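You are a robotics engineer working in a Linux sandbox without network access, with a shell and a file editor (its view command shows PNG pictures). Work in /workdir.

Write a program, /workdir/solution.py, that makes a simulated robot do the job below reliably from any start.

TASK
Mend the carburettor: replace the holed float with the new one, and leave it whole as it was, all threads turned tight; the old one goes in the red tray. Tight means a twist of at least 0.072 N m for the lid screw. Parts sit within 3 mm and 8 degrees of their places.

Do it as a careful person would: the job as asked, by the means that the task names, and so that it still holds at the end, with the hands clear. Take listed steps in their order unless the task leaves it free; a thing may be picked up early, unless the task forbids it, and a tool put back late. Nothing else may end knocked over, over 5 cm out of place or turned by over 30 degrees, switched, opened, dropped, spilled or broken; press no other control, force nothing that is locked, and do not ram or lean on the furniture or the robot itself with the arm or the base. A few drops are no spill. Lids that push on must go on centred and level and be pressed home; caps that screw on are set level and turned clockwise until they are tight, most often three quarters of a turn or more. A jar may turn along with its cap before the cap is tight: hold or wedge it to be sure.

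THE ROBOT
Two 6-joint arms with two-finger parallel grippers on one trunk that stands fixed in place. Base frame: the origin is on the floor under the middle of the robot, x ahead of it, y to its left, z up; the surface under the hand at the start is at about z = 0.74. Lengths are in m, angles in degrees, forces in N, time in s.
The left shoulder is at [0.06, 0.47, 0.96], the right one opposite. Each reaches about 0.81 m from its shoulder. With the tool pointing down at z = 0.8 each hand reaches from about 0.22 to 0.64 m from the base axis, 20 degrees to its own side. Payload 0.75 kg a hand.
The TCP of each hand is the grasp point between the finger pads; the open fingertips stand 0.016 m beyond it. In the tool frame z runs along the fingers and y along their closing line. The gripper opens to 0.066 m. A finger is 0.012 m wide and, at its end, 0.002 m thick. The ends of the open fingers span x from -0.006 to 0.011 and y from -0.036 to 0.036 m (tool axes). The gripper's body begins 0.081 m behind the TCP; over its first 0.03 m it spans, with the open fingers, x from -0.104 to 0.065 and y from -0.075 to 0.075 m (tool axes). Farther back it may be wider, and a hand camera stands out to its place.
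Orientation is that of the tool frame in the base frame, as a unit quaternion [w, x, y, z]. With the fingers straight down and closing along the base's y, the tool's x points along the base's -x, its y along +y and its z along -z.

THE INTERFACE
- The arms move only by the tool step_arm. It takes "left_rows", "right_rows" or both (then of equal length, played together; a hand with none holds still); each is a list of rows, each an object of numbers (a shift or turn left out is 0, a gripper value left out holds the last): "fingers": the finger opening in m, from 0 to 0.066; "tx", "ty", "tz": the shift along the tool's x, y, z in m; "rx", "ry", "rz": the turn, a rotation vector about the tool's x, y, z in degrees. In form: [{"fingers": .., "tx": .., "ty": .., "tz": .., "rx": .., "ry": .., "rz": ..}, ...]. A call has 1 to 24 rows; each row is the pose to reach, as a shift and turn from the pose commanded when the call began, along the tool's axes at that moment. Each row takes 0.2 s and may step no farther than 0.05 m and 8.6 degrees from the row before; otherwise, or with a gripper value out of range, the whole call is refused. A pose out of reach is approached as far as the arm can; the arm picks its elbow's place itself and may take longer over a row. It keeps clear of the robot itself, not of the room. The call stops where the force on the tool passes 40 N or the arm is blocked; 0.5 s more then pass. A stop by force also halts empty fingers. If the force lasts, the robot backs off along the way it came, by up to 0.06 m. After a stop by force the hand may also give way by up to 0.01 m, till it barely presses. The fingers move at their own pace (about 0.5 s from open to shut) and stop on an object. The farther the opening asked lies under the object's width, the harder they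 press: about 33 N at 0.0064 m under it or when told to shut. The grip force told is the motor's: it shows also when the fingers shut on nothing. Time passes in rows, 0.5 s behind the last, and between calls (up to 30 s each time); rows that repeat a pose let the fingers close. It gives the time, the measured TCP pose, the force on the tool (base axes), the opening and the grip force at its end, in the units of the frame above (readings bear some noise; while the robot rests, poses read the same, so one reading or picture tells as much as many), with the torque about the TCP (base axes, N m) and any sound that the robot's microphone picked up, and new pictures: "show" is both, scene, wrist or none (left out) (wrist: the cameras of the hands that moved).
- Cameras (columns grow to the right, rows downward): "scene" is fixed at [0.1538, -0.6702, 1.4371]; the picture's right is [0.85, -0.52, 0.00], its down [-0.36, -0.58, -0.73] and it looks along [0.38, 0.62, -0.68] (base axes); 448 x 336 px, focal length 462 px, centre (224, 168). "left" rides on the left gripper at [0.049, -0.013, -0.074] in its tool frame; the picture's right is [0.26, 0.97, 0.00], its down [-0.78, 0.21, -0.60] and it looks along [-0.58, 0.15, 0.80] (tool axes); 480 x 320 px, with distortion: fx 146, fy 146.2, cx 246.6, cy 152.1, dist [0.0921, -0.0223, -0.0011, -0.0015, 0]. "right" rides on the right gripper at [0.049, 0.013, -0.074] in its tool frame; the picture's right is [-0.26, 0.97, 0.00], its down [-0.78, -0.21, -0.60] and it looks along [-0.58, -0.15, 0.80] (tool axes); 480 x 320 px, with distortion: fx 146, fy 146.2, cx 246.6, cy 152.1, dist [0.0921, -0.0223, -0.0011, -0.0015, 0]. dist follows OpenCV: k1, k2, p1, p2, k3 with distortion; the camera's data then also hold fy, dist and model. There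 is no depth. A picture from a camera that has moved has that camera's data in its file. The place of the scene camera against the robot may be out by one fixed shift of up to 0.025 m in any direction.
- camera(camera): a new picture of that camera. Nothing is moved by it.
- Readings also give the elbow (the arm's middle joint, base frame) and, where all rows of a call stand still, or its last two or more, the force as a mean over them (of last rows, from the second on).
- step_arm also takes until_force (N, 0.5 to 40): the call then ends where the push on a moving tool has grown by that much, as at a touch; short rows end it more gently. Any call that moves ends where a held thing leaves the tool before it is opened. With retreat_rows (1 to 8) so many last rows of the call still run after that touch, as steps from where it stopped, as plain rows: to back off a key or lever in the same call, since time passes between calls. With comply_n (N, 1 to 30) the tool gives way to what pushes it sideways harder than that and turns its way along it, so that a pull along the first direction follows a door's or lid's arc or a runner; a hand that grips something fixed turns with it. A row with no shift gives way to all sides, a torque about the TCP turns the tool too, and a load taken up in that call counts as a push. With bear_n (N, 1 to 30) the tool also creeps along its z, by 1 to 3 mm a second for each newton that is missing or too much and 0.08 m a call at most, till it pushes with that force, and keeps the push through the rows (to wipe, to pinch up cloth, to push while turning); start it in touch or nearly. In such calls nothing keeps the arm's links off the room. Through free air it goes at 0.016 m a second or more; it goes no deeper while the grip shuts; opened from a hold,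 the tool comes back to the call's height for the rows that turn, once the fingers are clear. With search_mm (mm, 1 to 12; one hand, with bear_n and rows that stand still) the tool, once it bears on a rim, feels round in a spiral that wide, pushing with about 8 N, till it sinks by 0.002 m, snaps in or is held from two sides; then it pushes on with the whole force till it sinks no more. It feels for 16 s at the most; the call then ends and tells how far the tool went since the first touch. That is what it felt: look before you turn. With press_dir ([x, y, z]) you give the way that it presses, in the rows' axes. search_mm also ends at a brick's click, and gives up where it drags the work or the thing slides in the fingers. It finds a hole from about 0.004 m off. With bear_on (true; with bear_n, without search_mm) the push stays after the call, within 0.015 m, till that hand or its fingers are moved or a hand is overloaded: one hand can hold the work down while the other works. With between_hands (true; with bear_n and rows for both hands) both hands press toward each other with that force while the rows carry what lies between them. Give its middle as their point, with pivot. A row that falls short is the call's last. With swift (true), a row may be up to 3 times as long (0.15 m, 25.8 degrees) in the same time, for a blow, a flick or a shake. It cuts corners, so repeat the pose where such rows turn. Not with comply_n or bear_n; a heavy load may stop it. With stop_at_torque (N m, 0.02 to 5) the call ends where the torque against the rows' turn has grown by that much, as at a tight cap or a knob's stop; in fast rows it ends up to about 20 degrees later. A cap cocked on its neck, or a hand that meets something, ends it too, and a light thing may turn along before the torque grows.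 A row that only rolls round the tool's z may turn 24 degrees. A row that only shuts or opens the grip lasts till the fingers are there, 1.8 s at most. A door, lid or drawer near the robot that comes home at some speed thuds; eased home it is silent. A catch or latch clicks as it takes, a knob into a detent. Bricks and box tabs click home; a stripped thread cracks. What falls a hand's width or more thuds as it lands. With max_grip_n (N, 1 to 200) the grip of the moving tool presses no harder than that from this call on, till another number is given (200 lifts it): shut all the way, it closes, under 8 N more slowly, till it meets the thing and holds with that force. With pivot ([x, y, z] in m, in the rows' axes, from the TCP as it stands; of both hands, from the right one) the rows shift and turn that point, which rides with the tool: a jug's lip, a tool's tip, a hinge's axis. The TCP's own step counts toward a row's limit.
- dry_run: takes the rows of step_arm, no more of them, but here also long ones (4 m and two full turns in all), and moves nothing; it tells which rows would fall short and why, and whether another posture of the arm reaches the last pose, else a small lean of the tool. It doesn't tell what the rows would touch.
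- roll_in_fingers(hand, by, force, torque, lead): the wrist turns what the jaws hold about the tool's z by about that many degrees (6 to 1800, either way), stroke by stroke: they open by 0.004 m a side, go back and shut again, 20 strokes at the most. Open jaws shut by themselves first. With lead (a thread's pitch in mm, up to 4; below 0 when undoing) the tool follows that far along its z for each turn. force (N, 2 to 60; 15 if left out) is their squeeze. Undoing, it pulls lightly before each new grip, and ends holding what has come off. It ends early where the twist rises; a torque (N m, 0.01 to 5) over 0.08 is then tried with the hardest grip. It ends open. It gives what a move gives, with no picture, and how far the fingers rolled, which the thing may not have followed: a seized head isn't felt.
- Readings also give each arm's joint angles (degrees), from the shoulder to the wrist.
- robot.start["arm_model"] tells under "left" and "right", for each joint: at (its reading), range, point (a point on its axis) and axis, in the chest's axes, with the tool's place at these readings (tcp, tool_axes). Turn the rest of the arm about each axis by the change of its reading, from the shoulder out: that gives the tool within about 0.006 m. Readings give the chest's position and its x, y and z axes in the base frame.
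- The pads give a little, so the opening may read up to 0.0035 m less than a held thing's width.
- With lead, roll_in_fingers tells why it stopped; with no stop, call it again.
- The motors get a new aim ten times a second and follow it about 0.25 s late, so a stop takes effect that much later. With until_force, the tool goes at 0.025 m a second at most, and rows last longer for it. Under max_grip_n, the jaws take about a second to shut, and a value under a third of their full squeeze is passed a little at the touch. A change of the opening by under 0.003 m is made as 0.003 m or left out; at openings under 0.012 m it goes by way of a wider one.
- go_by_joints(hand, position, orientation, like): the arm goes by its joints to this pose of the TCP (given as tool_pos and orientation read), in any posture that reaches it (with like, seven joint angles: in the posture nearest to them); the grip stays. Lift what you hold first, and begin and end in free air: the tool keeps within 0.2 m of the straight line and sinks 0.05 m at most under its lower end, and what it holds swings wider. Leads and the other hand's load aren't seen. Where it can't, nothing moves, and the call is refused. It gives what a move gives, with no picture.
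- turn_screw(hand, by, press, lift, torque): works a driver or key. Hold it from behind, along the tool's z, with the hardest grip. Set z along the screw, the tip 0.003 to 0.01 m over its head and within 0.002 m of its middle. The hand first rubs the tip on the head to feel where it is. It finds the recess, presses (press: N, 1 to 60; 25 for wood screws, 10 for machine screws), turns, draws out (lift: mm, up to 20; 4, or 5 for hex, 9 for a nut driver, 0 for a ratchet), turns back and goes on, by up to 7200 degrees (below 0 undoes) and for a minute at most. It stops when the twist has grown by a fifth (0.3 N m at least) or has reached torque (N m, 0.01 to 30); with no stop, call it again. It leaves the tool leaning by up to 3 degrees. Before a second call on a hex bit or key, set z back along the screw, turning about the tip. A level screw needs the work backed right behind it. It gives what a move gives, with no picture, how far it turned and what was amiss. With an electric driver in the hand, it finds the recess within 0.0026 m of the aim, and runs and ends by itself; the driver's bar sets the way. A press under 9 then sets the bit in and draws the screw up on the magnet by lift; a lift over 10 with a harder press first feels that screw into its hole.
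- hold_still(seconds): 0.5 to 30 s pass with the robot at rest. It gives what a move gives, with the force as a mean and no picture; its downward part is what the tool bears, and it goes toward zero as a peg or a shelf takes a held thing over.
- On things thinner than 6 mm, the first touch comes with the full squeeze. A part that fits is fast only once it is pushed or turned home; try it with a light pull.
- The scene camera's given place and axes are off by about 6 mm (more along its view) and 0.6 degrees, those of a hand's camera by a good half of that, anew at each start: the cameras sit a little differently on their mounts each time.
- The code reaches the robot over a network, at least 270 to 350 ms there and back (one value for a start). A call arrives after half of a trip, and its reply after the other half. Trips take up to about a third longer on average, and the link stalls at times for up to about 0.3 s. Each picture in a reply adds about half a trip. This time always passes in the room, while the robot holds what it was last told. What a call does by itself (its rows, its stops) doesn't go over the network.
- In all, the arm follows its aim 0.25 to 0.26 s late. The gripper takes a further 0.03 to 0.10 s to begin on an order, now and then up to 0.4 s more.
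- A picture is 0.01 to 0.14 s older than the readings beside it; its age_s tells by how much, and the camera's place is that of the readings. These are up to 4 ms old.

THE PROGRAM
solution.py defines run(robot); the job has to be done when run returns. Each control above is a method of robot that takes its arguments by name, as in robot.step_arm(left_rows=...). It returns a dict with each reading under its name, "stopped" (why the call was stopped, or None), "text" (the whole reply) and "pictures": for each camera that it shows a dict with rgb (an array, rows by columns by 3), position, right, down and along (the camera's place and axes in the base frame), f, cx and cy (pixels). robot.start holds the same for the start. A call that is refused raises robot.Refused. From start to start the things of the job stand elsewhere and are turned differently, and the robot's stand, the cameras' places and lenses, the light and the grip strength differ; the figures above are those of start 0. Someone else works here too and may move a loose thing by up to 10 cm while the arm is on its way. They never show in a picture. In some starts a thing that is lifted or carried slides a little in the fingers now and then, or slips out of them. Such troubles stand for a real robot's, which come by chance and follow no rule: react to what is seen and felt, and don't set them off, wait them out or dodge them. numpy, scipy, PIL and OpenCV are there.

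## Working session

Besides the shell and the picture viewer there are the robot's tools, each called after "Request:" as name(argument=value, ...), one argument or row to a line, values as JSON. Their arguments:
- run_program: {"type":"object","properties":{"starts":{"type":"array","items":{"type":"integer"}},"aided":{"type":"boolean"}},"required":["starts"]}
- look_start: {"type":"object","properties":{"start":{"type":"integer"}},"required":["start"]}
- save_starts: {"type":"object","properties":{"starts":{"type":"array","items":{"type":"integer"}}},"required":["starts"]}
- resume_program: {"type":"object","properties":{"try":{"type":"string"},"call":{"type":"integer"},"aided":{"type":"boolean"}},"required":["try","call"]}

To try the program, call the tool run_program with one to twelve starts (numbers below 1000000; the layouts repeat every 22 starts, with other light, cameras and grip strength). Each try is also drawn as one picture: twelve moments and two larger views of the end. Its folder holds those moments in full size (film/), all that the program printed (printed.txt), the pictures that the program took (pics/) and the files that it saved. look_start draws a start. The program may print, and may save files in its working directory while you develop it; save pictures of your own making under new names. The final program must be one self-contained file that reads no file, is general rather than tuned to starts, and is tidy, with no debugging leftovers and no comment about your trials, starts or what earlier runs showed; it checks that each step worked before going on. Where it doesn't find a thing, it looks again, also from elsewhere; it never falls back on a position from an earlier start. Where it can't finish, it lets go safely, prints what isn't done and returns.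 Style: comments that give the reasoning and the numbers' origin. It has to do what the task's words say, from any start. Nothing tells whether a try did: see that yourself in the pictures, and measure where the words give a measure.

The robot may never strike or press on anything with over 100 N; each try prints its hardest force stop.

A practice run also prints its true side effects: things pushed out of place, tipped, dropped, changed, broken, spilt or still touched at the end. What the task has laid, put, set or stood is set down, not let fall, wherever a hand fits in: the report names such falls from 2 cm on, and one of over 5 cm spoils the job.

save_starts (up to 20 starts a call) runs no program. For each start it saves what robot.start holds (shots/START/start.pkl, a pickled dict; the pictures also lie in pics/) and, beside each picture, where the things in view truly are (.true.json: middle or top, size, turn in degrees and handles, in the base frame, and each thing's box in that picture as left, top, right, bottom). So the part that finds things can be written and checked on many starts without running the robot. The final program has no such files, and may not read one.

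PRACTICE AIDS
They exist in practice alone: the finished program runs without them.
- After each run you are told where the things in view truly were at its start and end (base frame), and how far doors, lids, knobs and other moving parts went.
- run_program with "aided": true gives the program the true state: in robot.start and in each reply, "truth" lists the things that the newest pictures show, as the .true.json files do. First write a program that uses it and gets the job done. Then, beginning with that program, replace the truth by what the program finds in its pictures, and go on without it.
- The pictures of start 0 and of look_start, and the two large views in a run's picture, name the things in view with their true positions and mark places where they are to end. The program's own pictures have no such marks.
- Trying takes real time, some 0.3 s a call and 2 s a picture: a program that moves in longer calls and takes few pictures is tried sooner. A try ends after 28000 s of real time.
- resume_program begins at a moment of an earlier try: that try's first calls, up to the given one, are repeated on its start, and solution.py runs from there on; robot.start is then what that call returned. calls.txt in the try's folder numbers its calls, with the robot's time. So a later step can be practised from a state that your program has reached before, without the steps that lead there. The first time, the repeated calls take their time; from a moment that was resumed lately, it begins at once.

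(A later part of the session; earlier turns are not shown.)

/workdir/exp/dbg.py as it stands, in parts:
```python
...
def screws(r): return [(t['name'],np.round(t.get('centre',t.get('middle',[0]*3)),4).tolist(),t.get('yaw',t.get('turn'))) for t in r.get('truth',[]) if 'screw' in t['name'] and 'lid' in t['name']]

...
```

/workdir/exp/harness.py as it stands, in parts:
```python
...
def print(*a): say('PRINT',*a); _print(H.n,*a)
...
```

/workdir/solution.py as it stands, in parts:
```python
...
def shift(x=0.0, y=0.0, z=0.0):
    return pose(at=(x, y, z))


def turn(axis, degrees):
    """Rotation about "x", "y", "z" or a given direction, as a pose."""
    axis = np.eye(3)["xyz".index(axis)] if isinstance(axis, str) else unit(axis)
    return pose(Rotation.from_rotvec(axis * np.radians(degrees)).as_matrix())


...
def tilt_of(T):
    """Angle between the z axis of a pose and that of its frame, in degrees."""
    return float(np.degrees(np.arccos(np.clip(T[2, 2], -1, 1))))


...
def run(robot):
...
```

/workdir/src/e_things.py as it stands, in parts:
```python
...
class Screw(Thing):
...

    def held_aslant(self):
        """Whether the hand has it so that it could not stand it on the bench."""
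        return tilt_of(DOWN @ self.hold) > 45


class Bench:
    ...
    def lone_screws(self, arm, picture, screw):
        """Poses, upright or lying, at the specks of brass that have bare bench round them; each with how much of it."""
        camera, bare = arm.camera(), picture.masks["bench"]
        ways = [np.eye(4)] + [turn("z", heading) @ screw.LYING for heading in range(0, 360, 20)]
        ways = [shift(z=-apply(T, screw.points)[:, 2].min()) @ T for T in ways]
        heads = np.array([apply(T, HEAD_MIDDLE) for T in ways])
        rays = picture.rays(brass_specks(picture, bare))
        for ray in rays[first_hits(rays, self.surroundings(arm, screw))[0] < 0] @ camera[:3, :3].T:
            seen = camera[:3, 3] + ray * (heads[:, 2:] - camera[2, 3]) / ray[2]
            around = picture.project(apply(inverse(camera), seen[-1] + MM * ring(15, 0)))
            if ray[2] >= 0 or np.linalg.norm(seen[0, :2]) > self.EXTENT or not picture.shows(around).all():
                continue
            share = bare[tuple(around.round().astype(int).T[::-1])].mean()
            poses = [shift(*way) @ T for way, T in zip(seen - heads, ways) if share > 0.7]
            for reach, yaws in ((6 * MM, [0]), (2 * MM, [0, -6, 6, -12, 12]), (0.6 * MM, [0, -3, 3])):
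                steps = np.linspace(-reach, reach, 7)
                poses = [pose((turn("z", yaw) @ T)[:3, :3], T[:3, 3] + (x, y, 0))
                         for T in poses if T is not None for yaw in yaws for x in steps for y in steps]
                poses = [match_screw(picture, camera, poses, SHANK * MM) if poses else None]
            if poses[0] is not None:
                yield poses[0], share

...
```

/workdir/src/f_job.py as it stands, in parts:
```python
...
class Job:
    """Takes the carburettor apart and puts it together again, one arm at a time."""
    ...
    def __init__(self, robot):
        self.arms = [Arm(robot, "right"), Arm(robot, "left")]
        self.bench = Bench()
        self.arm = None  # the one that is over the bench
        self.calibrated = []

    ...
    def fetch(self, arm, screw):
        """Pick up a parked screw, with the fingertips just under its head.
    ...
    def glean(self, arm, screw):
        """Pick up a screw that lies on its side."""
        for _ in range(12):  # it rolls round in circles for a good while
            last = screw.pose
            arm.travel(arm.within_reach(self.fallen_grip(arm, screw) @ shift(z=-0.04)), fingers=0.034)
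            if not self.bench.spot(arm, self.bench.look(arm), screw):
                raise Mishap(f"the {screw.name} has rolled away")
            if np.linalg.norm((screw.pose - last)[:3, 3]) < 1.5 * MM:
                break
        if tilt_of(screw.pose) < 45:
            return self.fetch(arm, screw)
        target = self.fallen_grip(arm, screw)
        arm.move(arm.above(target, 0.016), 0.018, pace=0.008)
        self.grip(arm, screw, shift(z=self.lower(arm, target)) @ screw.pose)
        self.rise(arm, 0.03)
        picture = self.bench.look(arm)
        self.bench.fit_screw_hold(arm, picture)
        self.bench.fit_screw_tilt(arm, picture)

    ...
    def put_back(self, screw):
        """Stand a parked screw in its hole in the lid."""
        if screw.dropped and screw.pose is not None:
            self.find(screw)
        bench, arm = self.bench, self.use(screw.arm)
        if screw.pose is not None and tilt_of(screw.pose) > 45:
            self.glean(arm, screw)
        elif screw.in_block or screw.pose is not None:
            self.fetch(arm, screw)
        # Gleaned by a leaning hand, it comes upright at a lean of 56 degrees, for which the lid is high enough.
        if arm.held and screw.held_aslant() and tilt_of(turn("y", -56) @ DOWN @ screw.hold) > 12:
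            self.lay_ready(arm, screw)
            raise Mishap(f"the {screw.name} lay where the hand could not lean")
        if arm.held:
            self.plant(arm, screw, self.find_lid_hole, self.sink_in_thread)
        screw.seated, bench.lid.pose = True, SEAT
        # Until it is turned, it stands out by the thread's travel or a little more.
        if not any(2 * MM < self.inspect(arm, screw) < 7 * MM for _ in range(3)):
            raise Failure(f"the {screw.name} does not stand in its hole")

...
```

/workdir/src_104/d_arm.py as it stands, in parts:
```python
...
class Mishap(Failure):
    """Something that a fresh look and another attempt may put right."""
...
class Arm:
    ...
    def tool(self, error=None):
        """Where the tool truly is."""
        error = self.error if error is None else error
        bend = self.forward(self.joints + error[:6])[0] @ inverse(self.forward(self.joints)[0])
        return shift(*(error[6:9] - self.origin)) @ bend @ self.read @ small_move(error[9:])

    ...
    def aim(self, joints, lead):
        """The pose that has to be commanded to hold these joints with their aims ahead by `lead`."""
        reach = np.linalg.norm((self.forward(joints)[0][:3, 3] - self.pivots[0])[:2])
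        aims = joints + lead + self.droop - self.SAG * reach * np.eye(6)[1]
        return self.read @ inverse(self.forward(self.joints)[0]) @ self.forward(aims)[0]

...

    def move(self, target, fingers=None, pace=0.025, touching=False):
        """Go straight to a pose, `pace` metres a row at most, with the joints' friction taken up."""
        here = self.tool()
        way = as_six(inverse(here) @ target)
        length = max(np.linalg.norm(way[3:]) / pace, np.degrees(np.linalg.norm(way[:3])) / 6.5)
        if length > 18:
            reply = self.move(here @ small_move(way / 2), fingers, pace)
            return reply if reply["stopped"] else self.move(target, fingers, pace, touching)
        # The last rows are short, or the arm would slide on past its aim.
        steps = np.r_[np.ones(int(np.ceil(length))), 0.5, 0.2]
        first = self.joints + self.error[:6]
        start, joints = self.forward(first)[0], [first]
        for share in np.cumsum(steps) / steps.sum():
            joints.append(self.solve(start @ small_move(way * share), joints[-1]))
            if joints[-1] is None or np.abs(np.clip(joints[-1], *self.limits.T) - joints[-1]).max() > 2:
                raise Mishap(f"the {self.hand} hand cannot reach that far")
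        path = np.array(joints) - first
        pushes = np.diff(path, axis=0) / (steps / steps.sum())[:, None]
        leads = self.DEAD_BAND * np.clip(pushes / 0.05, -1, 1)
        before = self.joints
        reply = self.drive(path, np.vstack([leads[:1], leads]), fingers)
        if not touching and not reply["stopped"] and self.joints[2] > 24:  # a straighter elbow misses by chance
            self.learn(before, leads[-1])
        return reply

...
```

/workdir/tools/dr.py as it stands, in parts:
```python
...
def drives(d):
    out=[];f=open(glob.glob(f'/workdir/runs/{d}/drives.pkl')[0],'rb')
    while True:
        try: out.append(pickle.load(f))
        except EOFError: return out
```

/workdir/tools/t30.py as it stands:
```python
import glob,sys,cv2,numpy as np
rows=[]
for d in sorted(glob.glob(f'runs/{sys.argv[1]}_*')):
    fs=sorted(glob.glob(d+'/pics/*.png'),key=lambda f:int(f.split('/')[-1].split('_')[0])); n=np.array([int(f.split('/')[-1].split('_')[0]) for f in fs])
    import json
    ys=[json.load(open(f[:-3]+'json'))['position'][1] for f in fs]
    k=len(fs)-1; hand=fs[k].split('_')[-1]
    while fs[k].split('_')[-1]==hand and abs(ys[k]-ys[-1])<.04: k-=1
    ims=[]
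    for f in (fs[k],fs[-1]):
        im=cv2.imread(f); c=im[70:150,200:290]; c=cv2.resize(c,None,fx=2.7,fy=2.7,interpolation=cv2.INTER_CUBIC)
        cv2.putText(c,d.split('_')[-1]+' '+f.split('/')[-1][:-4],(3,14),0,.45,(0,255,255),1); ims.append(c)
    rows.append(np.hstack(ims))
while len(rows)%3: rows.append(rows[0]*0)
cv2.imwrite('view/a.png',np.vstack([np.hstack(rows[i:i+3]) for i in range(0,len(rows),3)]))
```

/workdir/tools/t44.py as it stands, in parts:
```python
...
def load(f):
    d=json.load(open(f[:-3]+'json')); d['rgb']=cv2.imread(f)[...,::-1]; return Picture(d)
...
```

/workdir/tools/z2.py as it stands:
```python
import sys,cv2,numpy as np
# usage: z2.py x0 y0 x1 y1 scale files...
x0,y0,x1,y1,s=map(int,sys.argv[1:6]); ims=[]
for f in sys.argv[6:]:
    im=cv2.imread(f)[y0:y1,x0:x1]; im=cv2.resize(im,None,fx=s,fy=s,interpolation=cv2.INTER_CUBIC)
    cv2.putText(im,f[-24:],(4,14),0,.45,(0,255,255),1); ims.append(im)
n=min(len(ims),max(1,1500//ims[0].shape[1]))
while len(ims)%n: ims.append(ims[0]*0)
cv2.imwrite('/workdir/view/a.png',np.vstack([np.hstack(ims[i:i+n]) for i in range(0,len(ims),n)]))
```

```bash
cd /workdir; cat > /tmp/e.py <<'EOF'
D,E,F='src/d_arm.py','src/e_things.py','src/f_job.py'
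def rep(f,a,b):
    s=open(f).read(); assert s.count(a)==1,(f,a,s.count(a)); open(f,'w').write(s.replace(a,b))
rep(D,'''        if not touching and not reply["stopped"] and self.joints[2] > 24:''','''        resting = self.aim(self.joints, np.zeros(6))
        if not touching and np.linalg.norm((self.command - resting)[:3, 3]) > 0.035:  # twice what friction explains
            # The robot has held the arm back from its trunk, and counts the next rows from where it got to.
            self.command, reply = resting, dict(reply, stopped="the move fell short")
        if not touching and not reply["stopped"] and self.joints[2] > 24:''')
rep(E,'''        ways = [np.eye(4)] + [turn("z", heading) @ screw.LYING for heading in range(0, 360, 20)]
''','''        ways = [turn("z", heading) @ screw.LYING for heading in range(0, 360, 20)]
        if not screw.lies():  # end on, a lying screw looks upright, but it will not have stood up again
            ways.insert(0, np.eye(4))
''')
rep(E,'''    def held_aslant(self):''','''    def lies(self):
        return self.pose is not None and tilt_of(self.pose) > 45

    def held_aslant(self):''')
rep(F,'''        if tilt_of(screw.pose) < 45:
            return self.fetch(arm, screw)
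''','')
rep(F,'if screw.pose is not None and tilt_of(screw.pose) > 45:','if screw.lies():')
EOF
python /tmp/e.py && python tools/mk.py final; python tools/unused.py; ./py - <<'EOF'
import sys,glob,pickle,types,numpy as np
sys.path.insert(0,'/workdir')
from solution import *
st=pickle.load(open('shots/19/start.pkl','rb'))
class R:
    start=st; n=0
    class Refused(Exception): pass
    def step_arm(s,**k): s.n+=1; return dict(st,stopped=None)
r=R(); J=Job(r); a=J.arms[0]
print(a.move(shift(x=.12)@a.tool(),pace=.003)['stopped'],r.n, J.bench.screws[0].lies())
J=Job(r); A=[]
for f in sorted(glob.glob('runs/100_*/drives.pkl')+glob.glob('runs/097_*/drives.pkl'))[::2]:
    h=open(f,'rb')
    while 1:
        try: d=pickle.load(h)
        except EOFError: break
        a=J.arms[d['hand']=='left']; a.joints=d['j']+d['gone']; a.read=d['read']; a.droop=d['droop']
        A.append(np.linalg.norm((d['cmd']-a.aim(a.joints,np.zeros(6)))[:3,3])*1000)
print(len(A),np.percentile(A,[50,90,99,99.9,100]))
EOF
grep -c "harness\|pickle" solution.py
```

```text
def run
the move fell short 229 False
6846 [16.45720539 18.02217877 20.77849655 24.30994446 25.32022625]
0
```

```bash
cd /workdir; cat > /tmp/e.py <<'EOF'
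D='src/d_arm.py'
def rep(f,a,b):
    s=open(f).read(); assert s.count(a)==1,(f,a,s.count(a)); open(f,'w').write(s.replace(a,b))
rep(D,'def move(self, target, fingers=None, pace=0.025, touching=False):','def move(self, target, fingers=None, pace=0.025, touching=False, most_rows=np.inf):')
rep(D,'''        if length > 18:
''','''        if length > most_rows:
            self.command = self.aim(self.joints, np.zeros(6))
            raise Mishap(f"the {self.hand} arm makes no headway")
        if length > 18:  # too many for one call
''')
rep(D,'else self.move(target, fingers, pace, touching)','else self.move(target, fingers, pace, touching, 0.95 * length)')
EOF
python /tmp/e.py && python tools/mk.py final; ./py - <<'EOF'
import sys,pickle,numpy as np
sys.path.insert(0,'/workdir')
from solution import *
st=pickle.load(open('shots/19/start.pkl','rb'))
class R:
    start=st; n=0
    class Refused(Exception): pass
    def step_arm(s,**k): s.n+=1; return dict(st,stopped=None)
    def camera(s,**k): return st
r=R(); a=Job(r).arms[0]
try: a.move(shift(x=.12)@a.tool(),pace=.003)
except Mishap as e: print(e,r.n)
run(R())
EOF
cp -r src src_107
```

```text
the right arm makes no headway 1
Trying again: the left arm met something on its way.
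Traceback (most recent call last):
  File "/workdir/solution.py", line 1472, in persist
    return step(*arguments)
  File "/workdir/solution.py", line 1433, in survey
    self.use(right)
    ~~~~~~~~^^^^^^^
  File "/workdir/solution.py", line 1398, in use
    self.park(self.arm or self.arms[1])
    ~~~~~~~~~^^^^^^^^^^^^^^^^^^^^^^^^^^
  File "/workdir/solution.py", line 1390, in park
    arm.travel(hand_pose(point, 0))
    ~~~~~~~~~~^^^^^^^^^^^^^^^^^^^^^
  File "/workdir/solution.py", line 900, in travel
    raise Mishap(f"the {self.hand} arm met something on its way")
solution.Mishap: the left arm met something on its way

During handling of the above exception, another exception occurred:

Traceback (most recent call last):
  File "<stdin>", line 13, in <module>
  File "/workdir/solution.py", line 2116, in run
    job.persist(*steps[0][1:])
    ~~~~~~~~~~~^^^^^^^^^^^^^^^
  File "/workdir/solution.py", line 1476, in persist
    self.free_hand()
    ~~~~~~~~~~~~~~^^
  File "/workdir/solution.py", line 1486, in free_hand
    if not arm.held:
           ^^^^^^^^
AttributeError: 'NoneType' object has no attribute 'held'
```

```bash
cd /workdir; sed -i 's/self.arm = None  # the one that is over the bench/self.arm = self.arms[1]  # the one that is over the bench/; s/self.park(self.arm or self.arms\[1\])/self.park(self.arm)/' src/f_job.py; python tools/mk.py final; grep -n "self.arm = \|self.park(" solution.py; cp solution.py solution_107.py
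```

```text
991:        self.arm = None    # the one that turns it
1382:        self.arm = self.arms[1]  # the one that is over the bench
1398:            self.park(self.arm)
1399:            self.arm = arm
```

Request:
run_program(
  starts=[166,167,168,169,170,171,172,173,174,175],
)

```text
start 166: the program ran to its end; ended at 2270 s after 795 calls; force stops 0; side effects: none; picture: runs/107_start166/film.png
truly, at the start (base frame, m): new float middle [0.529, 0.043, 0.766], turned 55.0 degrees; float chamber lid middle [0.433, -0.09, 0.821], turned -90.0 degrees; red tray top [0.383, 0.063, 0.744], turned 168.0 degrees; cross screwdriver middle [0.321, -0.212, 0.755], turned 67.0 degrees; red tray middle [0.383, 0.063, 0.751], turned -12.0 degrees; screw block middle [0.521, -0.232, 0.746], turned -67.0 degrees; finned head middle [0.348, -0.45, 0.755], turned -90.0 degrees; new barrel middle [0.506, -0.465, 0.778], turned -90.0 degrees; carburettor leaflet middle [0.694, -0.087, 0.873], turned -87.0 degrees
truly, at the end (base frame, m): new float middle [0.434, -0.089, 0.795], turned 18.0 degrees; float chamber lid middle [0.433, -0.09, 0.821], turned -91.0 degrees; holed float middle [0.385, 0.069, 0.77], turned -76.0 degrees; red tray top [0.383, 0.063, 0.744], turned 168.0 degrees; finned head middle [0.348, -0.45, 0.755], turned -90.0 degrees; cross screwdriver middle [0.321, -0.212, 0.755], turned 67.0 degrees; head nut middle [0.276, -0.56, 0.754], turned -90.0 degrees; brass washer middle [0.328, -0.56, 0.757], turned -90.0 degrees; head nut middle [0.276, -0.607, 0.754], turned -90.0 degrees; brass washer middle [0.328, -0.607, 0.757], turned -90.0 degrees; new barrel middle [0.506, -0.465, 0.778], turned -90.0 degrees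; new piston middle [0.433, -0.575, 0.762], turned -90.0 degrees; head nut middle [0.276, -0.654, 0.754], turned -90.0 degrees; brass washer middle [0.328, -0.654, 0.757], turned -90.0 degrees; screw block middle [0.522, -0.232, 0.746], turned -67.0 degrees; small parts board middle [0.303, -0.685, 0.751], turned -90.0 degrees
The carburettor is mended.

start 167: the program ran to its end; ended at 1574 s after 614 calls; force stops 0; side effects: none; picture: runs/107_start167/film.png
truly, at the start (base frame, m): new float middle [0.371, -0.114, 0.766], turned 22.0 degrees; float chamber lid middle [0.483, -0.14, 0.821], turned -90.0 degrees; red tray top [0.476, 0.031, 0.744], turned 92.0 degrees; cross screwdriver middle [0.357, -0.294, 0.755], turned 60.0 degrees; red tray middle [0.476, 0.031, 0.751], turned -88.0 degrees; screw block middle [0.504, -0.308, 0.746], turned -92.0 degrees; finned head middle [0.398, -0.5, 0.755], turned -90.0 degrees
truly, at the end (base frame, m): new float middle [0.483, -0.14, 0.795], turned 12.0 degrees; float chamber lid middle [0.483, -0.14, 0.821], turned -92.0 degrees; holed float middle [0.474, 0.031, 0.77], turned -78.0 degrees; red tray top [0.476, 0.031, 0.744], turned 92.0 degrees; cross screwdriver middle [0.357, -0.294, 0.755], turned 60.0 degrees; finned head middle [0.398, -0.5, 0.755], turned -90.0 degrees; head nut middle [0.326, -0.61, 0.754], turned -90.0 degrees; brass washer middle [0.378, -0.61, 0.757], turned -90.0 degrees; screw block middle [0.504, -0.308, 0.746], turned -92.0 degrees; head nut middle [0.326, -0.657, 0.754], turned -90.0 degrees; brass washer middle [0.378, -0.657, 0.757], turned -90.0 degrees; new barrel middle [0.556, -0.515, 0.778], turned -90.0 degrees; head nut middle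 [0.326, -0.704, 0.754], turned -90.0 degrees; brass washer middle [0.378, -0.704, 0.757], turned -90.0 degrees; small parts board middle [0.353, -0.735, 0.751], turned -90.0 degrees
The carburettor is mended.

start 168: the program ran to its end; ended at 807 s after 354 calls; force stops 0; side effects: none; picture: runs/107_start168/film.png
truly, at the start (base frame, m): new float middle [0.429, 0.112, 0.766], turned -40.0 degrees; float chamber lid middle [0.433, -0.09, 0.821], turned -90.0 degrees; lid screw middle [0.433, -0.059, 0.806], turned -90.0 degrees; lid screw middle [0.433, -0.121, 0.806], turned -90.0 degrees; red tray top [0.296, 0.039, 0.744], turned 89.0 degrees; red tray middle [0.296, 0.039, 0.751], turned -91.0 degrees; cross screwdriver middle [0.343, -0.249, 0.755], turned 83.0 degrees; screw block middle [0.445, -0.28, 0.746], turned -72.0 degrees; carburettor leaflet middle [0.644, -0.131, 0.873], turned -94.0 degrees
truly, at the end (base frame, m): new float middle [0.429, 0.112, 0.766], turned -40.0 degrees; float chamber lid middle [0.485, -0.172, 0.754], turned -169.0 degrees; lid screw middle [0.45, -0.298, 0.751], turned -121.0 degrees; lid screw middle [0.438, -0.264, 0.751], turned -80.0 degrees; holed float middle [0.431, -0.091, 0.795], turned -90.0 degrees; red tray top [0.296, 0.039, 0.744], turned 89.0 degrees; finned head middle [0.348, -0.45, 0.755], turned -90.0 degrees; cross screwdriver middle [0.343, -0.249, 0.755], turned 83.0 degrees; head nut middle [0.276, -0.56, 0.754], turned -90.0 degrees; brass washer middle [0.328, -0.56, 0.757], turned -90.0 degrees; screw block middle [0.444, -0.282, 0.746], turned -71.0 degrees; head nut middle [0.276, -0.607, 0.754], turned -90.0 degrees; brass washer middle [0.328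, -0.607, 0.757], turned -90.0 degrees; new barrel middle [0.506, -0.465, 0.778], turned -90.0 degrees; new piston middle [0.433, -0.575, 0.762], turned -90.0 degrees; head nut middle [0.276, -0.654, 0.754], turned -90.0 degrees
Trying again: the lid slipped out of the fingers.
Trying again: the lid was not where it had been.
Trying again: the lid was not where it had been.
Trying again: the lid was not where it had been.
Trying again: the lid was not where it had been.
Giving up: the lid was not where it had been. Not done: lift the lid off; put the holed float in the red tray; put the new float in the chamber; put the lid back on; put the left screw back; put the right screw back; tighten the right screw; tighten the left screw.

start 169: the program ran to its end; ended at 2154 s after 791 calls; force stops 0; side effects: none; picture: runs/107_start169/film.png
truly, at the start (base frame, m): new float middle [0.531, 0.012, 0.766], turned 96.0 degrees; float chamber lid middle [0.483, -0.19, 0.821], turned -90.0 degrees; red tray top [0.414, -0.041, 0.744], turned -149.0 degrees; cross screwdriver middle [0.422, -0.351, 0.755], turned 54.0 degrees; screw block middle [0.535, -0.324, 0.746], turned -96.0 degrees; red tray middle [0.414, -0.041, 0.751], turned 31.0 degrees; finned head middle [0.398, -0.55, 0.755], turned -90.0 degrees; carburettor leaflet middle [0.693, -0.199, 0.873], turned -86.0 degrees; new barrel middle [0.556, -0.565, 0.778], turned -90.0 degrees; brass washer middle [0.378, -0.66, 0.757], turned -90.0 degrees; head nut middle [0.326, -0.66, 0.754], turned -90.0 degrees
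truly, at the end (base frame, m): new float middle [0.483, -0.189, 0.795], turned 45.0 degrees; float chamber lid middle [0.483, -0.19, 0.821], turned -91.0 degrees; holed float middle [0.415, -0.039, 0.77], turned -73.0 degrees; red tray top [0.414, -0.041, 0.744], turned -149.0 degrees; cross screwdriver middle [0.422, -0.351, 0.755], turned 54.0 degrees; finned head middle [0.398, -0.55, 0.755], turned -90.0 degrees; head nut middle [0.326, -0.66, 0.754], turned -90.0 degrees; brass washer middle [0.378, -0.66, 0.757], turned -90.0 degrees; screw block middle [0.535, -0.324, 0.746], turned -96.0 degrees; head nut middle [0.326, -0.707, 0.754], turned -90.0 degrees; brass washer middle [0.378, -0.707, 0.757], turned -90.0 degrees; new barrel middle [0.556, -0.565, 0.778], turned -90.0 degrees
The carburettor is mended.

start 170: the program ran to its end; ended at 1696 s after 657 calls; force stops 0; side effects: none; picture: runs/107_start170/film.png
truly, at the start (base frame, m): new float middle [0.548, 0.018, 0.766], turned -157.0 degrees; float chamber lid middle [0.483, -0.14, 0.821], turned -90.0 degrees; lid screw middle [0.483, -0.109, 0.806], turned -90.0 degrees; red tray top [0.389, -0.006, 0.744], turned -1.0 degrees; red tray middle [0.389, -0.006, 0.751], turned 179.0 degrees; screw block middle [0.505, -0.255, 0.746], turned -81.0 degrees; cross screwdriver middle [0.365, -0.177, 0.755], turned 61.0 degrees; finned head middle [0.398, -0.5, 0.755], turned -90.0 degrees; new barrel middle [0.556, -0.515, 0.778], turned -90.0 degrees; brass washer middle [0.378, -0.61, 0.757], turned -90.0 degrees; head nut middle [0.326, -0.61, 0.754], turned -90.0 degrees; new piston middle [0.483, -0.625, 0.762], turned -90.0 degrees; carburettor leaflet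 middle [0.734, -0.154, 0.873], turned -95.0 degrees; brass washer middle [0.378, -0.657, 0.757], turned -90.0 degrees; black plug cap middle [0.568, -0.625, 0.761], turned -90.0 degrees; head nut middle [0.326, -0.657, 0.754], turned -90.0 degrees
truly, at the end (base frame, m): new float middle [0.484, -0.139, 0.795], turned 155.0 degrees; float chamber lid middle [0.483, -0.14, 0.821], turned -91.0 degrees; holed float middle [0.388, -0.001, 0.77], turned -76.0 degrees; red tray top [0.389, -0.006, 0.744], turned -1.0 degrees; finned head middle [0.398, -0.5, 0.755], turned -90.0 degrees; cross screwdriver middle [0.365, -0.177, 0.755], turned 61.0 degrees; head nut middle [0.326, -0.61, 0.754], turned -90.0 degrees; brass washer middle [0.378, -0.61, 0.757], turned -90.0 degrees; head nut middle [0.326, -0.657, 0.754], turned -90.0 degrees; screw block middle [0.506, -0.255, 0.746], turned -80.0 degrees; brass washer middle [0.378, -0.657, 0.757], turned -90.0 degrees; new barrel middle [0.556, -0.515, 0.778], turned -90.0 degrees; new piston middle [0.483, -0.625, 0.762], turned -90.0 degrees; head nut middle [0.326, -0.704, 0.754], turned -90.0 degrees; brass washer middle [0.378, -0.704, 0.757], turned -90.0 degrees
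The carburettor is mended.

start 171: the program ran to its end; ended at 1661 s after 649 calls; force stops 0; side effects: none; picture: runs/107_start171/film.png
truly, at the start (base frame, m): new float middle [0.53, 0.008, 0.766], turned 40.0 degrees; float chamber lid middle [0.483, -0.14, 0.821], turned -90.0 degrees; red tray top [0.365, -0.055, 0.744], turned -109.0 degrees; red tray middle [0.365, -0.055, 0.751], turned 71.0 degrees; cross screwdriver middle [0.35, -0.277, 0.755], turned 64.0 degrees; screw block middle [0.487, -0.254, 0.746], turned -111.0 degrees
truly, at the end (base frame, m): new float middle [0.484, -0.14, 0.795], turned -6.0 degrees; float chamber lid middle [0.483, -0.14, 0.821], turned -92.0 degrees; holed float middle [0.366, -0.055, 0.77], turned -75.0 degrees; red tray top [0.365, -0.055, 0.744], turned -109.0 degrees; cross screwdriver middle [0.35, -0.277, 0.755], turned 64.0 degrees; finned head middle [0.398, -0.5, 0.755], turned -90.0 degrees; head nut middle [0.326, -0.61, 0.754], turned -90.0 degrees; brass washer middle [0.378, -0.61, 0.757], turned -90.0 degrees; screw block middle [0.486, -0.255, 0.746], turned -111.0 degrees; head nut middle [0.326, -0.657, 0.754], turned -90.0 degrees; brass washer middle [0.378, -0.657, 0.757], turned -90.0 degrees; new barrel middle [0.556, -0.515, 0.778], turned -90.0 degrees; head nut middle [0.326, -0.704, 0.754], turned -90.0 degrees; brass washer middle [0.378, -0.704, 0.757], turned -90.0 degrees; red tray middle [0.365, -0.055, 0.751], turned 71.0 degrees; small parts board middle [0.353, -0.735, 0.751], turned -90.0 degrees
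The carburettor is mended.

start 172: the program ran to its end; ended at 1636 s after 595 calls; force stops 0; side effects: none; picture: runs/107_start172/film.png
truly, at the start (base frame, m): new float middle [0.464, 0.064, 0.766], turned 105.0 degrees; float chamber lid middle [0.433, -0.09, 0.821], turned -90.0 degrees; lid screw middle [0.433, -0.059, 0.806], turned -90.0 degrees; lid screw middle [0.433, -0.121, 0.806], turned -90.0 degrees; red tray top [0.338, 0.015, 0.744], turned 152.0 degrees; red tray middle [0.338, 0.015, 0.751], turned -28.0 degrees; cross screwdriver middle [0.343, -0.245, 0.755], turned 41.0 degrees; finned head middle [0.348, -0.45, 0.755], turned -90.0 degrees; screw block middle [0.562, -0.177, 0.746], turned -90.0 degrees; new barrel middle [0.506, -0.465, 0.778], turned -90.0 degrees; brass washer middle [0.328, -0.56, 0.757], turned -90.0 degrees; carburettor leaflet middle [0.722, -0.154, 0.873], turned -95.0 degrees; head nut middle [0.276, -0.56, 0.754], turned -90.0 degrees; new piston middle [0.433, -0.575, 0.762], turned -90.0 degrees
truly, at the end (base frame, m): new float middle [0.433, -0.089, 0.795], turned 97.0 degrees; float chamber lid middle [0.433, -0.09, 0.821], turned -91.0 degrees; lid screw middle [0.433, -0.059, 0.806], turned 0.0 degrees; lid screw middle [0.433, -0.121, 0.806], turned 17.0 degrees; holed float middle [0.34, 0.015, 0.77], turned -75.0 degrees; red tray top [0.338, 0.015, 0.744], turned 152.0 degrees; finned head middle [0.348, -0.45, 0.755], turned -90.0 degrees; cross screwdriver middle [0.343, -0.245, 0.755], turned 41.0 degrees; head nut middle [0.276, -0.56, 0.754], turned -90.0 degrees; brass washer middle [0.328, -0.56, 0.757], turned -90.0 degrees; head nut middle [0.276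, -0.607, 0.754], turned -90.0 degrees; brass washer middle [0.328, -0.607, 0.757], turned -90.0 degrees; new barrel middle [0.506, -0.465, 0.778], turned -90.0 degrees; head nut middle [0.276, -0.654, 0.754], turned -90.0 degrees; brass washer middle [0.328, -0.654, 0.757], turned -90.0 degrees; small parts board middle [0.303, -0.685, 0.751], turned -90.0 degrees
The carburettor is mended.

start 173: the program ran to its end; ended at 2454 s after 918 calls; force stops 0; side effects: none; picture: runs/107_start173/film.png
truly, at the start (base frame, m): new float middle [0.476, 0.184, 0.766], turned -13.0 degrees; float chamber lid middle [0.433, 0.01, 0.821], turned -90.0 degrees; red tray top [0.36, 0.15, 0.744], turned 68.0 degrees; cross screwdriver middle [0.343, -0.144, 0.755], turned 34.0 degrees; red tray middle [0.36, 0.15, 0.751], turned -112.0 degrees; screw block middle [0.492, -0.153, 0.746], turned -118.0 degrees; finned head middle [0.348, -0.35, 0.755], turned -90.0 degrees
truly, at the end (base frame, m): float chamber lid middle [0.433, 0.01, 0.821], turned -91.0 degrees; lid screw middle [0.433, 0.041, 0.806], turned -105.0 degrees; lid screw middle [0.433, -0.021, 0.806], turned 172.0 degrees; holed float middle [0.361, 0.146, 0.77], turned -88.0 degrees; red tray top [0.36, 0.15, 0.744], turned 68.0 degrees; head nut middle [0.276, -0.46, 0.754], turned -90.0 degrees; brass washer middle [0.328, -0.46, 0.757], turned -90.0 degrees; finned head middle [0.348, -0.35, 0.755], turned -90.0 degrees; head nut middle [0.276, -0.507, 0.754], turned -90.0 degrees; brass washer middle [0.328, -0.507, 0.757], turned -90.0 degrees; head nut middle [0.276, -0.554, 0.754], turned -90.0 degrees; brass washer middle [0.328, -0.554, 0.757], turned -90.0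 degrees; new piston middle [0.433, -0.475, 0.762], turned -90.0 degrees; head nut middle [0.276, -0.601, 0.754], turned -90.0 degrees; small parts board middle [0.303, -0.585, 0.751], turned -90.0 degrees; brass washer middle [0.328, -0.601, 0.757], turned -90.0 degrees
Trying again: the left screw is not where it was stood.
Trying again: the left screw lay where the hand could not lean.
The carburettor is mended.

start 174: the program ran to its end; ended at 1604 s after 624 calls; force stops 0; side effects: none; picture: runs/107_start174/film.png
truly, at the start (base frame, m): new float middle [0.421, -0.122, 0.766], turned 15.0 degrees; float chamber lid middle [0.433, 0.01, 0.821], turned -90.0 degrees; lid screw middle [0.433, 0.041, 0.806], turned -90.0 degrees; red tray top [0.393, 0.164, 0.744], turned -127.0 degrees; cross screwdriver middle [0.315, -0.032, 0.755], turned 64.0 degrees; screw block middle [0.493, -0.14, 0.746], turned -102.0 degrees; finned head middle [0.348, -0.35, 0.755], turned -90.0 degrees; red tray middle [0.393, 0.164, 0.751], turned 53.0 degrees; new barrel middle [0.506, -0.365, 0.778], turned -90.0 degrees; brass washer middle [0.328, -0.46, 0.757], turned -90.0 degrees; head nut middle [0.276, -0.46, 0.754], turned -90.0 degrees; carburettor leaflet middle [0.702, 0.016, 0.873], turned -95.0 degrees; new piston middle [0.433, -0.475, 0.762], turned -90.0 degrees; brass washer middle [0.328, -0.507, 0.757], turned -90.0 degrees
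truly, at the end (base frame, m): float chamber lid middle [0.433, 0.01, 0.821], turned -91.0 degrees; lid screw middle [0.433, 0.041, 0.806], turned 31.0 degrees; lid screw middle [0.433, -0.021, 0.806], turned 71.0 degrees; holed float middle [0.393, 0.162, 0.77], turned -84.0 degrees; red tray top [0.393, 0.164, 0.744], turned -127.0 degrees; head nut middle [0.276, -0.46, 0.754], turned -90.0 degrees; finned head middle [0.348, -0.35, 0.755], turned -90.0 degrees; brass washer middle [0.328, -0.46, 0.757], turned -90.0 degrees; head nut middle [0.276, -0.507, 0.754], turned -90.0 degrees; brass washer middle [0.328, -0.507, 0.757], turned -90.0 degrees; head nut middle [0.276, -0.554, 0.754], turned -90.0 degrees; brass washer middle [0.328, -0.554, 0.757], turned -90.0 degrees; new piston middle [0.433, -0.475, 0.762], turned -90.0 degrees; head nut middle [0.276, -0.601, 0.754], turned -90.0 degrees; small parts board middle [0.303, -0.585, 0.751], turned -90.0 degrees; brass washer middle [0.328, -0.601, 0.757], turned -90.0 degrees
The carburettor is mended.

start 175: the program ran to its end; ended at 1505 s after 595 calls; force stops 0; side effects: none; picture: runs/107_start175/film.png
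truly, at the start (base frame, m): new float middle [0.53, -0.009, 0.766], turned 176.0 degrees; float chamber lid middle [0.483, -0.14, 0.821], turned -90.0 degrees; red tray top [0.414, 0.022, 0.744], turned -172.0 degrees; cross screwdriver middle [0.345, -0.194, 0.755], turned 56.0 degrees; red tray middle [0.414, 0.022, 0.751], turned 8.0 degrees; screw block middle [0.574, -0.276, 0.746], turned -115.0 degrees; finned head middle [0.398, -0.5, 0.755], turned -90.0 degrees
truly, at the end (base frame, m): new float middle [0.483, -0.139, 0.795], turned 171.0 degrees; float chamber lid middle [0.483, -0.14, 0.821], turned -91.0 degrees; holed float middle [0.413, 0.023, 0.77], turned -80.0 degrees; red tray top [0.414, 0.022, 0.744], turned -172.0 degrees; finned head middle [0.398, -0.5, 0.755], turned -90.0 degrees; cross screwdriver middle [0.345, -0.194, 0.755], turned 56.0 degrees; head nut middle [0.326, -0.61, 0.754], turned -90.0 degrees; brass washer middle [0.378, -0.61, 0.757], turned -90.0 degrees; head nut middle [0.326, -0.657, 0.754], turned -90.0 degrees; brass washer middle [0.378, -0.657, 0.757], turned -90.0 degrees; new barrel middle [0.556, -0.515, 0.778], turned -90.0 degrees; head nut middle [0.326, -0.704, 0.754], turned -90.0 degrees; brass washer middle [0.378, -0.704, 0.757], turned -90.0 degrees; screw block middle [0.572, -0.277, 0.746], turned -115.0 degrees; small parts board middle [0.353, -0.735, 0.751], turned -90.0 degrees; head nut middle [0.326, -0.751, 0.754], turned -90.0 degrees
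The carburettor is mended.
```

```bash
cd /workdir; ./py tools/t30.py 107; cp view/a.png view/b.png; ls runs/107_start168/pics | grep png | tr '\n' ' '; ./py tools/z2.py 90 0 390 200 1 $(ls runs/107_start168/pics/*.png | tail -n 30); tail -n 110 runs/107_start168/calls.txt | awk '{printf "%s:%s:%s ",$1,$2,substr($4,1,1)}'
```

```text
000_left.png 000_right.png 000_scene.png 005_right.png 007_right.png 010_right.png 011_right.png 013_right.png 018_right.png 022_right.png 024_right.png 027_right.png 029_right.png 033_right.png 036_right.png 041_right.png 046_right.png 051_right.png 091_right.png 122_right.png 126_right.png 135_right.png 137_right.png 141_right.png 146_right.png 150_right.png 185_right.png 220_right.png 223_right.png 231_right.png 233_right.png 243_right.png 246_right.png 248_right.png 250_right.png 252_right.png 256_right.png 260_right.png 262_right.png 265_right.png 267_right.png 271_right.png 273_right.png 277_right.png 279_right.png 282_right.png 285_right.png 289_right.png 291_right.png 293_right.png 296_right.png 298_right.png 300_right.png 303_right.png 307_right.png 309_right.png 311_right.png 313_right.png 315_right.png 318_right.png 322_right.png 325_right.png 327_right.png 329_right.png 332_right.png 335_right.png 338_right.png 341_right.png 344_right.png 346_right.png 348_right.png 350_right.png 355_left.png 357_left.png 359_left.png 360_left.png 362_left.png 364_left.png 367_left.png 369_left.png 371_left.png 373_left.png 377_left.png 380_left.png 382_left.png 384_left.png 386_left.png 388_left.png 390_left.png 392_left.png 397_right.png 400_right.png 245:570.5:s 246:570.8:c 247:575.2:s 248:575.5:c 249:579.9:s 250:581.6:s 251:581.9:c 252:585.0:s 253:585.4:c 254:588.7:s 255:589.1:c 256:592.6:s 257:593.0:c 258:595.6:s 259:598.1:s 260:599.9:s 261:600.2:c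 262:603.8:s 263:604.1:c 264:607.2:s 265:607.5:c 266:610.9:s 267:611.3:c 268:614.9:s 269:615.2:c 270:618.4:s 271:620.8:s 272:621.2:c 273:625.0:s 274:626.7:s 275:627.1:c 276:630.2:s 277:633.5:s 278:633.9:c 279:638.8:s 280:639.2:c 281:643.8:s 282:644.1:c 283:648.7:s 284:650.4:s 285:650.7:c 286:653.8:s 287:656.6:s 288:657.0:c 289:660.9:s 290:661.3:c 291:664.5:s 292:666.2:s 293:666.6:c 294:669.6:s 295:673.6:s 296:674.0:c 297:679.6:s 298:680.0:c 299:685.5:s 300:685.9:c 301:692.4:s 302:692.7:c 303:697.1:s 304:702.2:s 305:703.5:s 306:703.9:c 307:705.5:s 308:705.8:c 309:707.9:s 310:708.2:c 311:709.0:c 312:712.4:s 313:712.8:c 314:716.2:s 315:716.5:c 316:718.6:s 317:721.5:s 318:721.9:c 319:725.1:s 320:725.5:c 321:728.9:s 322:729.3:c 323:733.0:s 324:733.3:c 325:736.9:s 326:738.5:s 327:738.9:c 328:741.9:s 329:744.8:s 330:745.1:c 331:749.9:s 332:750.3:c 333:754.0:s 334:754.4:c 335:759.4:s 336:759.7:c 337:763.9:s 338:764.2:c 339:769.7:s 340:770.1:c 341:775.0:s 342:775.4:c 343:779.9:s 344:783.6:s 345:787.9:s 346:788.2:c 347:792.0:s 348:793.7:s 349:794.0:c 350:796.8:s 351:799.2:s 352:800.5:s 353:803.0:s 354:807.1:s 
```

View /workdir/view/b.png

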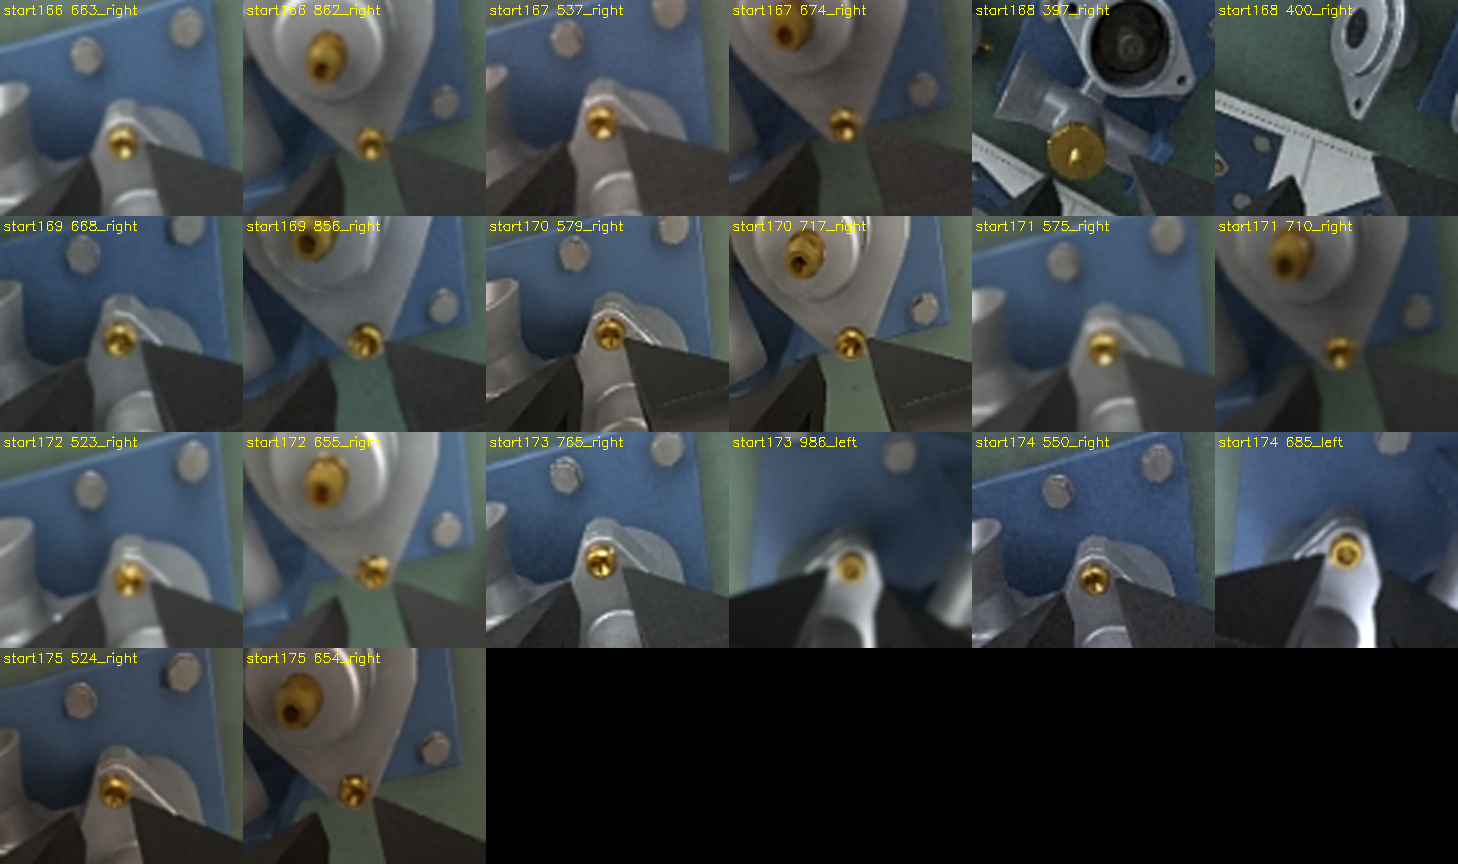

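View /workdir/view/a.png

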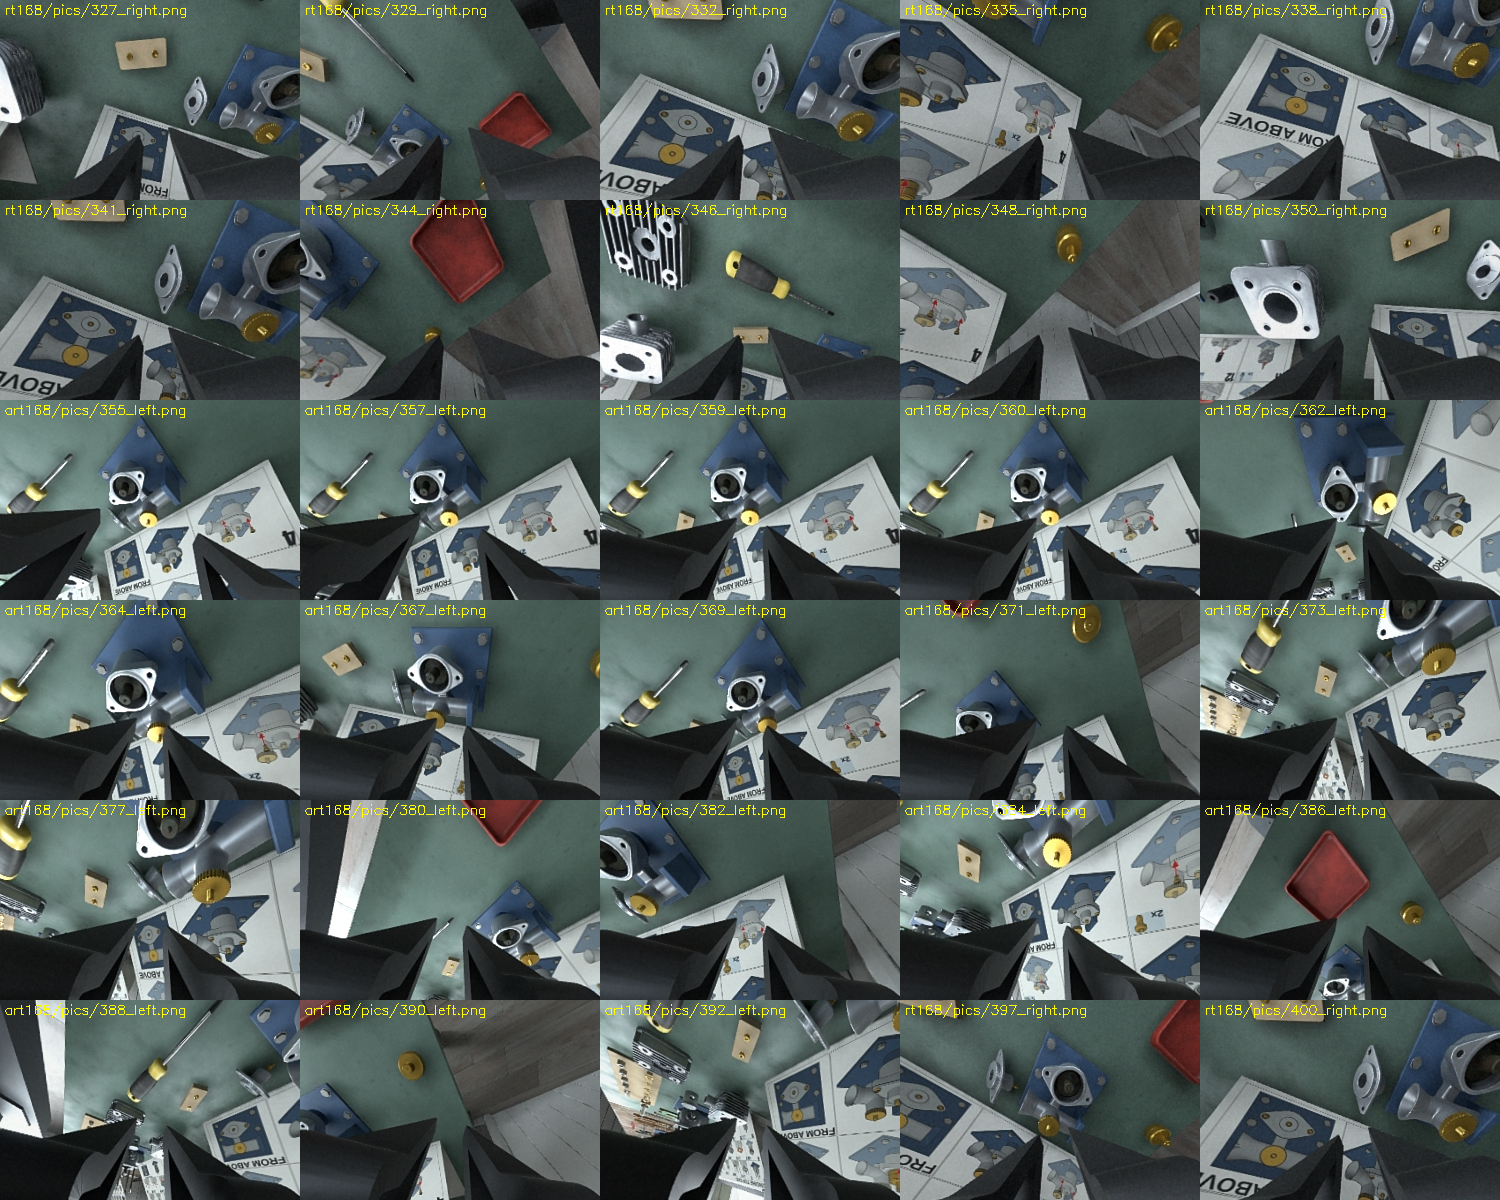

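```bash
cd /workdir; cmp solution.py solution_107.py && echo "same as tested"; grep -nE "open\(|imread|imwrite|pickle|truth" solution.py || echo "no file access, no aids"
```

```text
same as tested
no file access, no aids
```

```bash
cd /workdir && ls -l solution.py && python3 -c "import ast;ast.parse(open('solution.py').read());print('parses')"
```

```text
-rw-r--r-- 1 agent agent 109834 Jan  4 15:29 solution.py
parses
```

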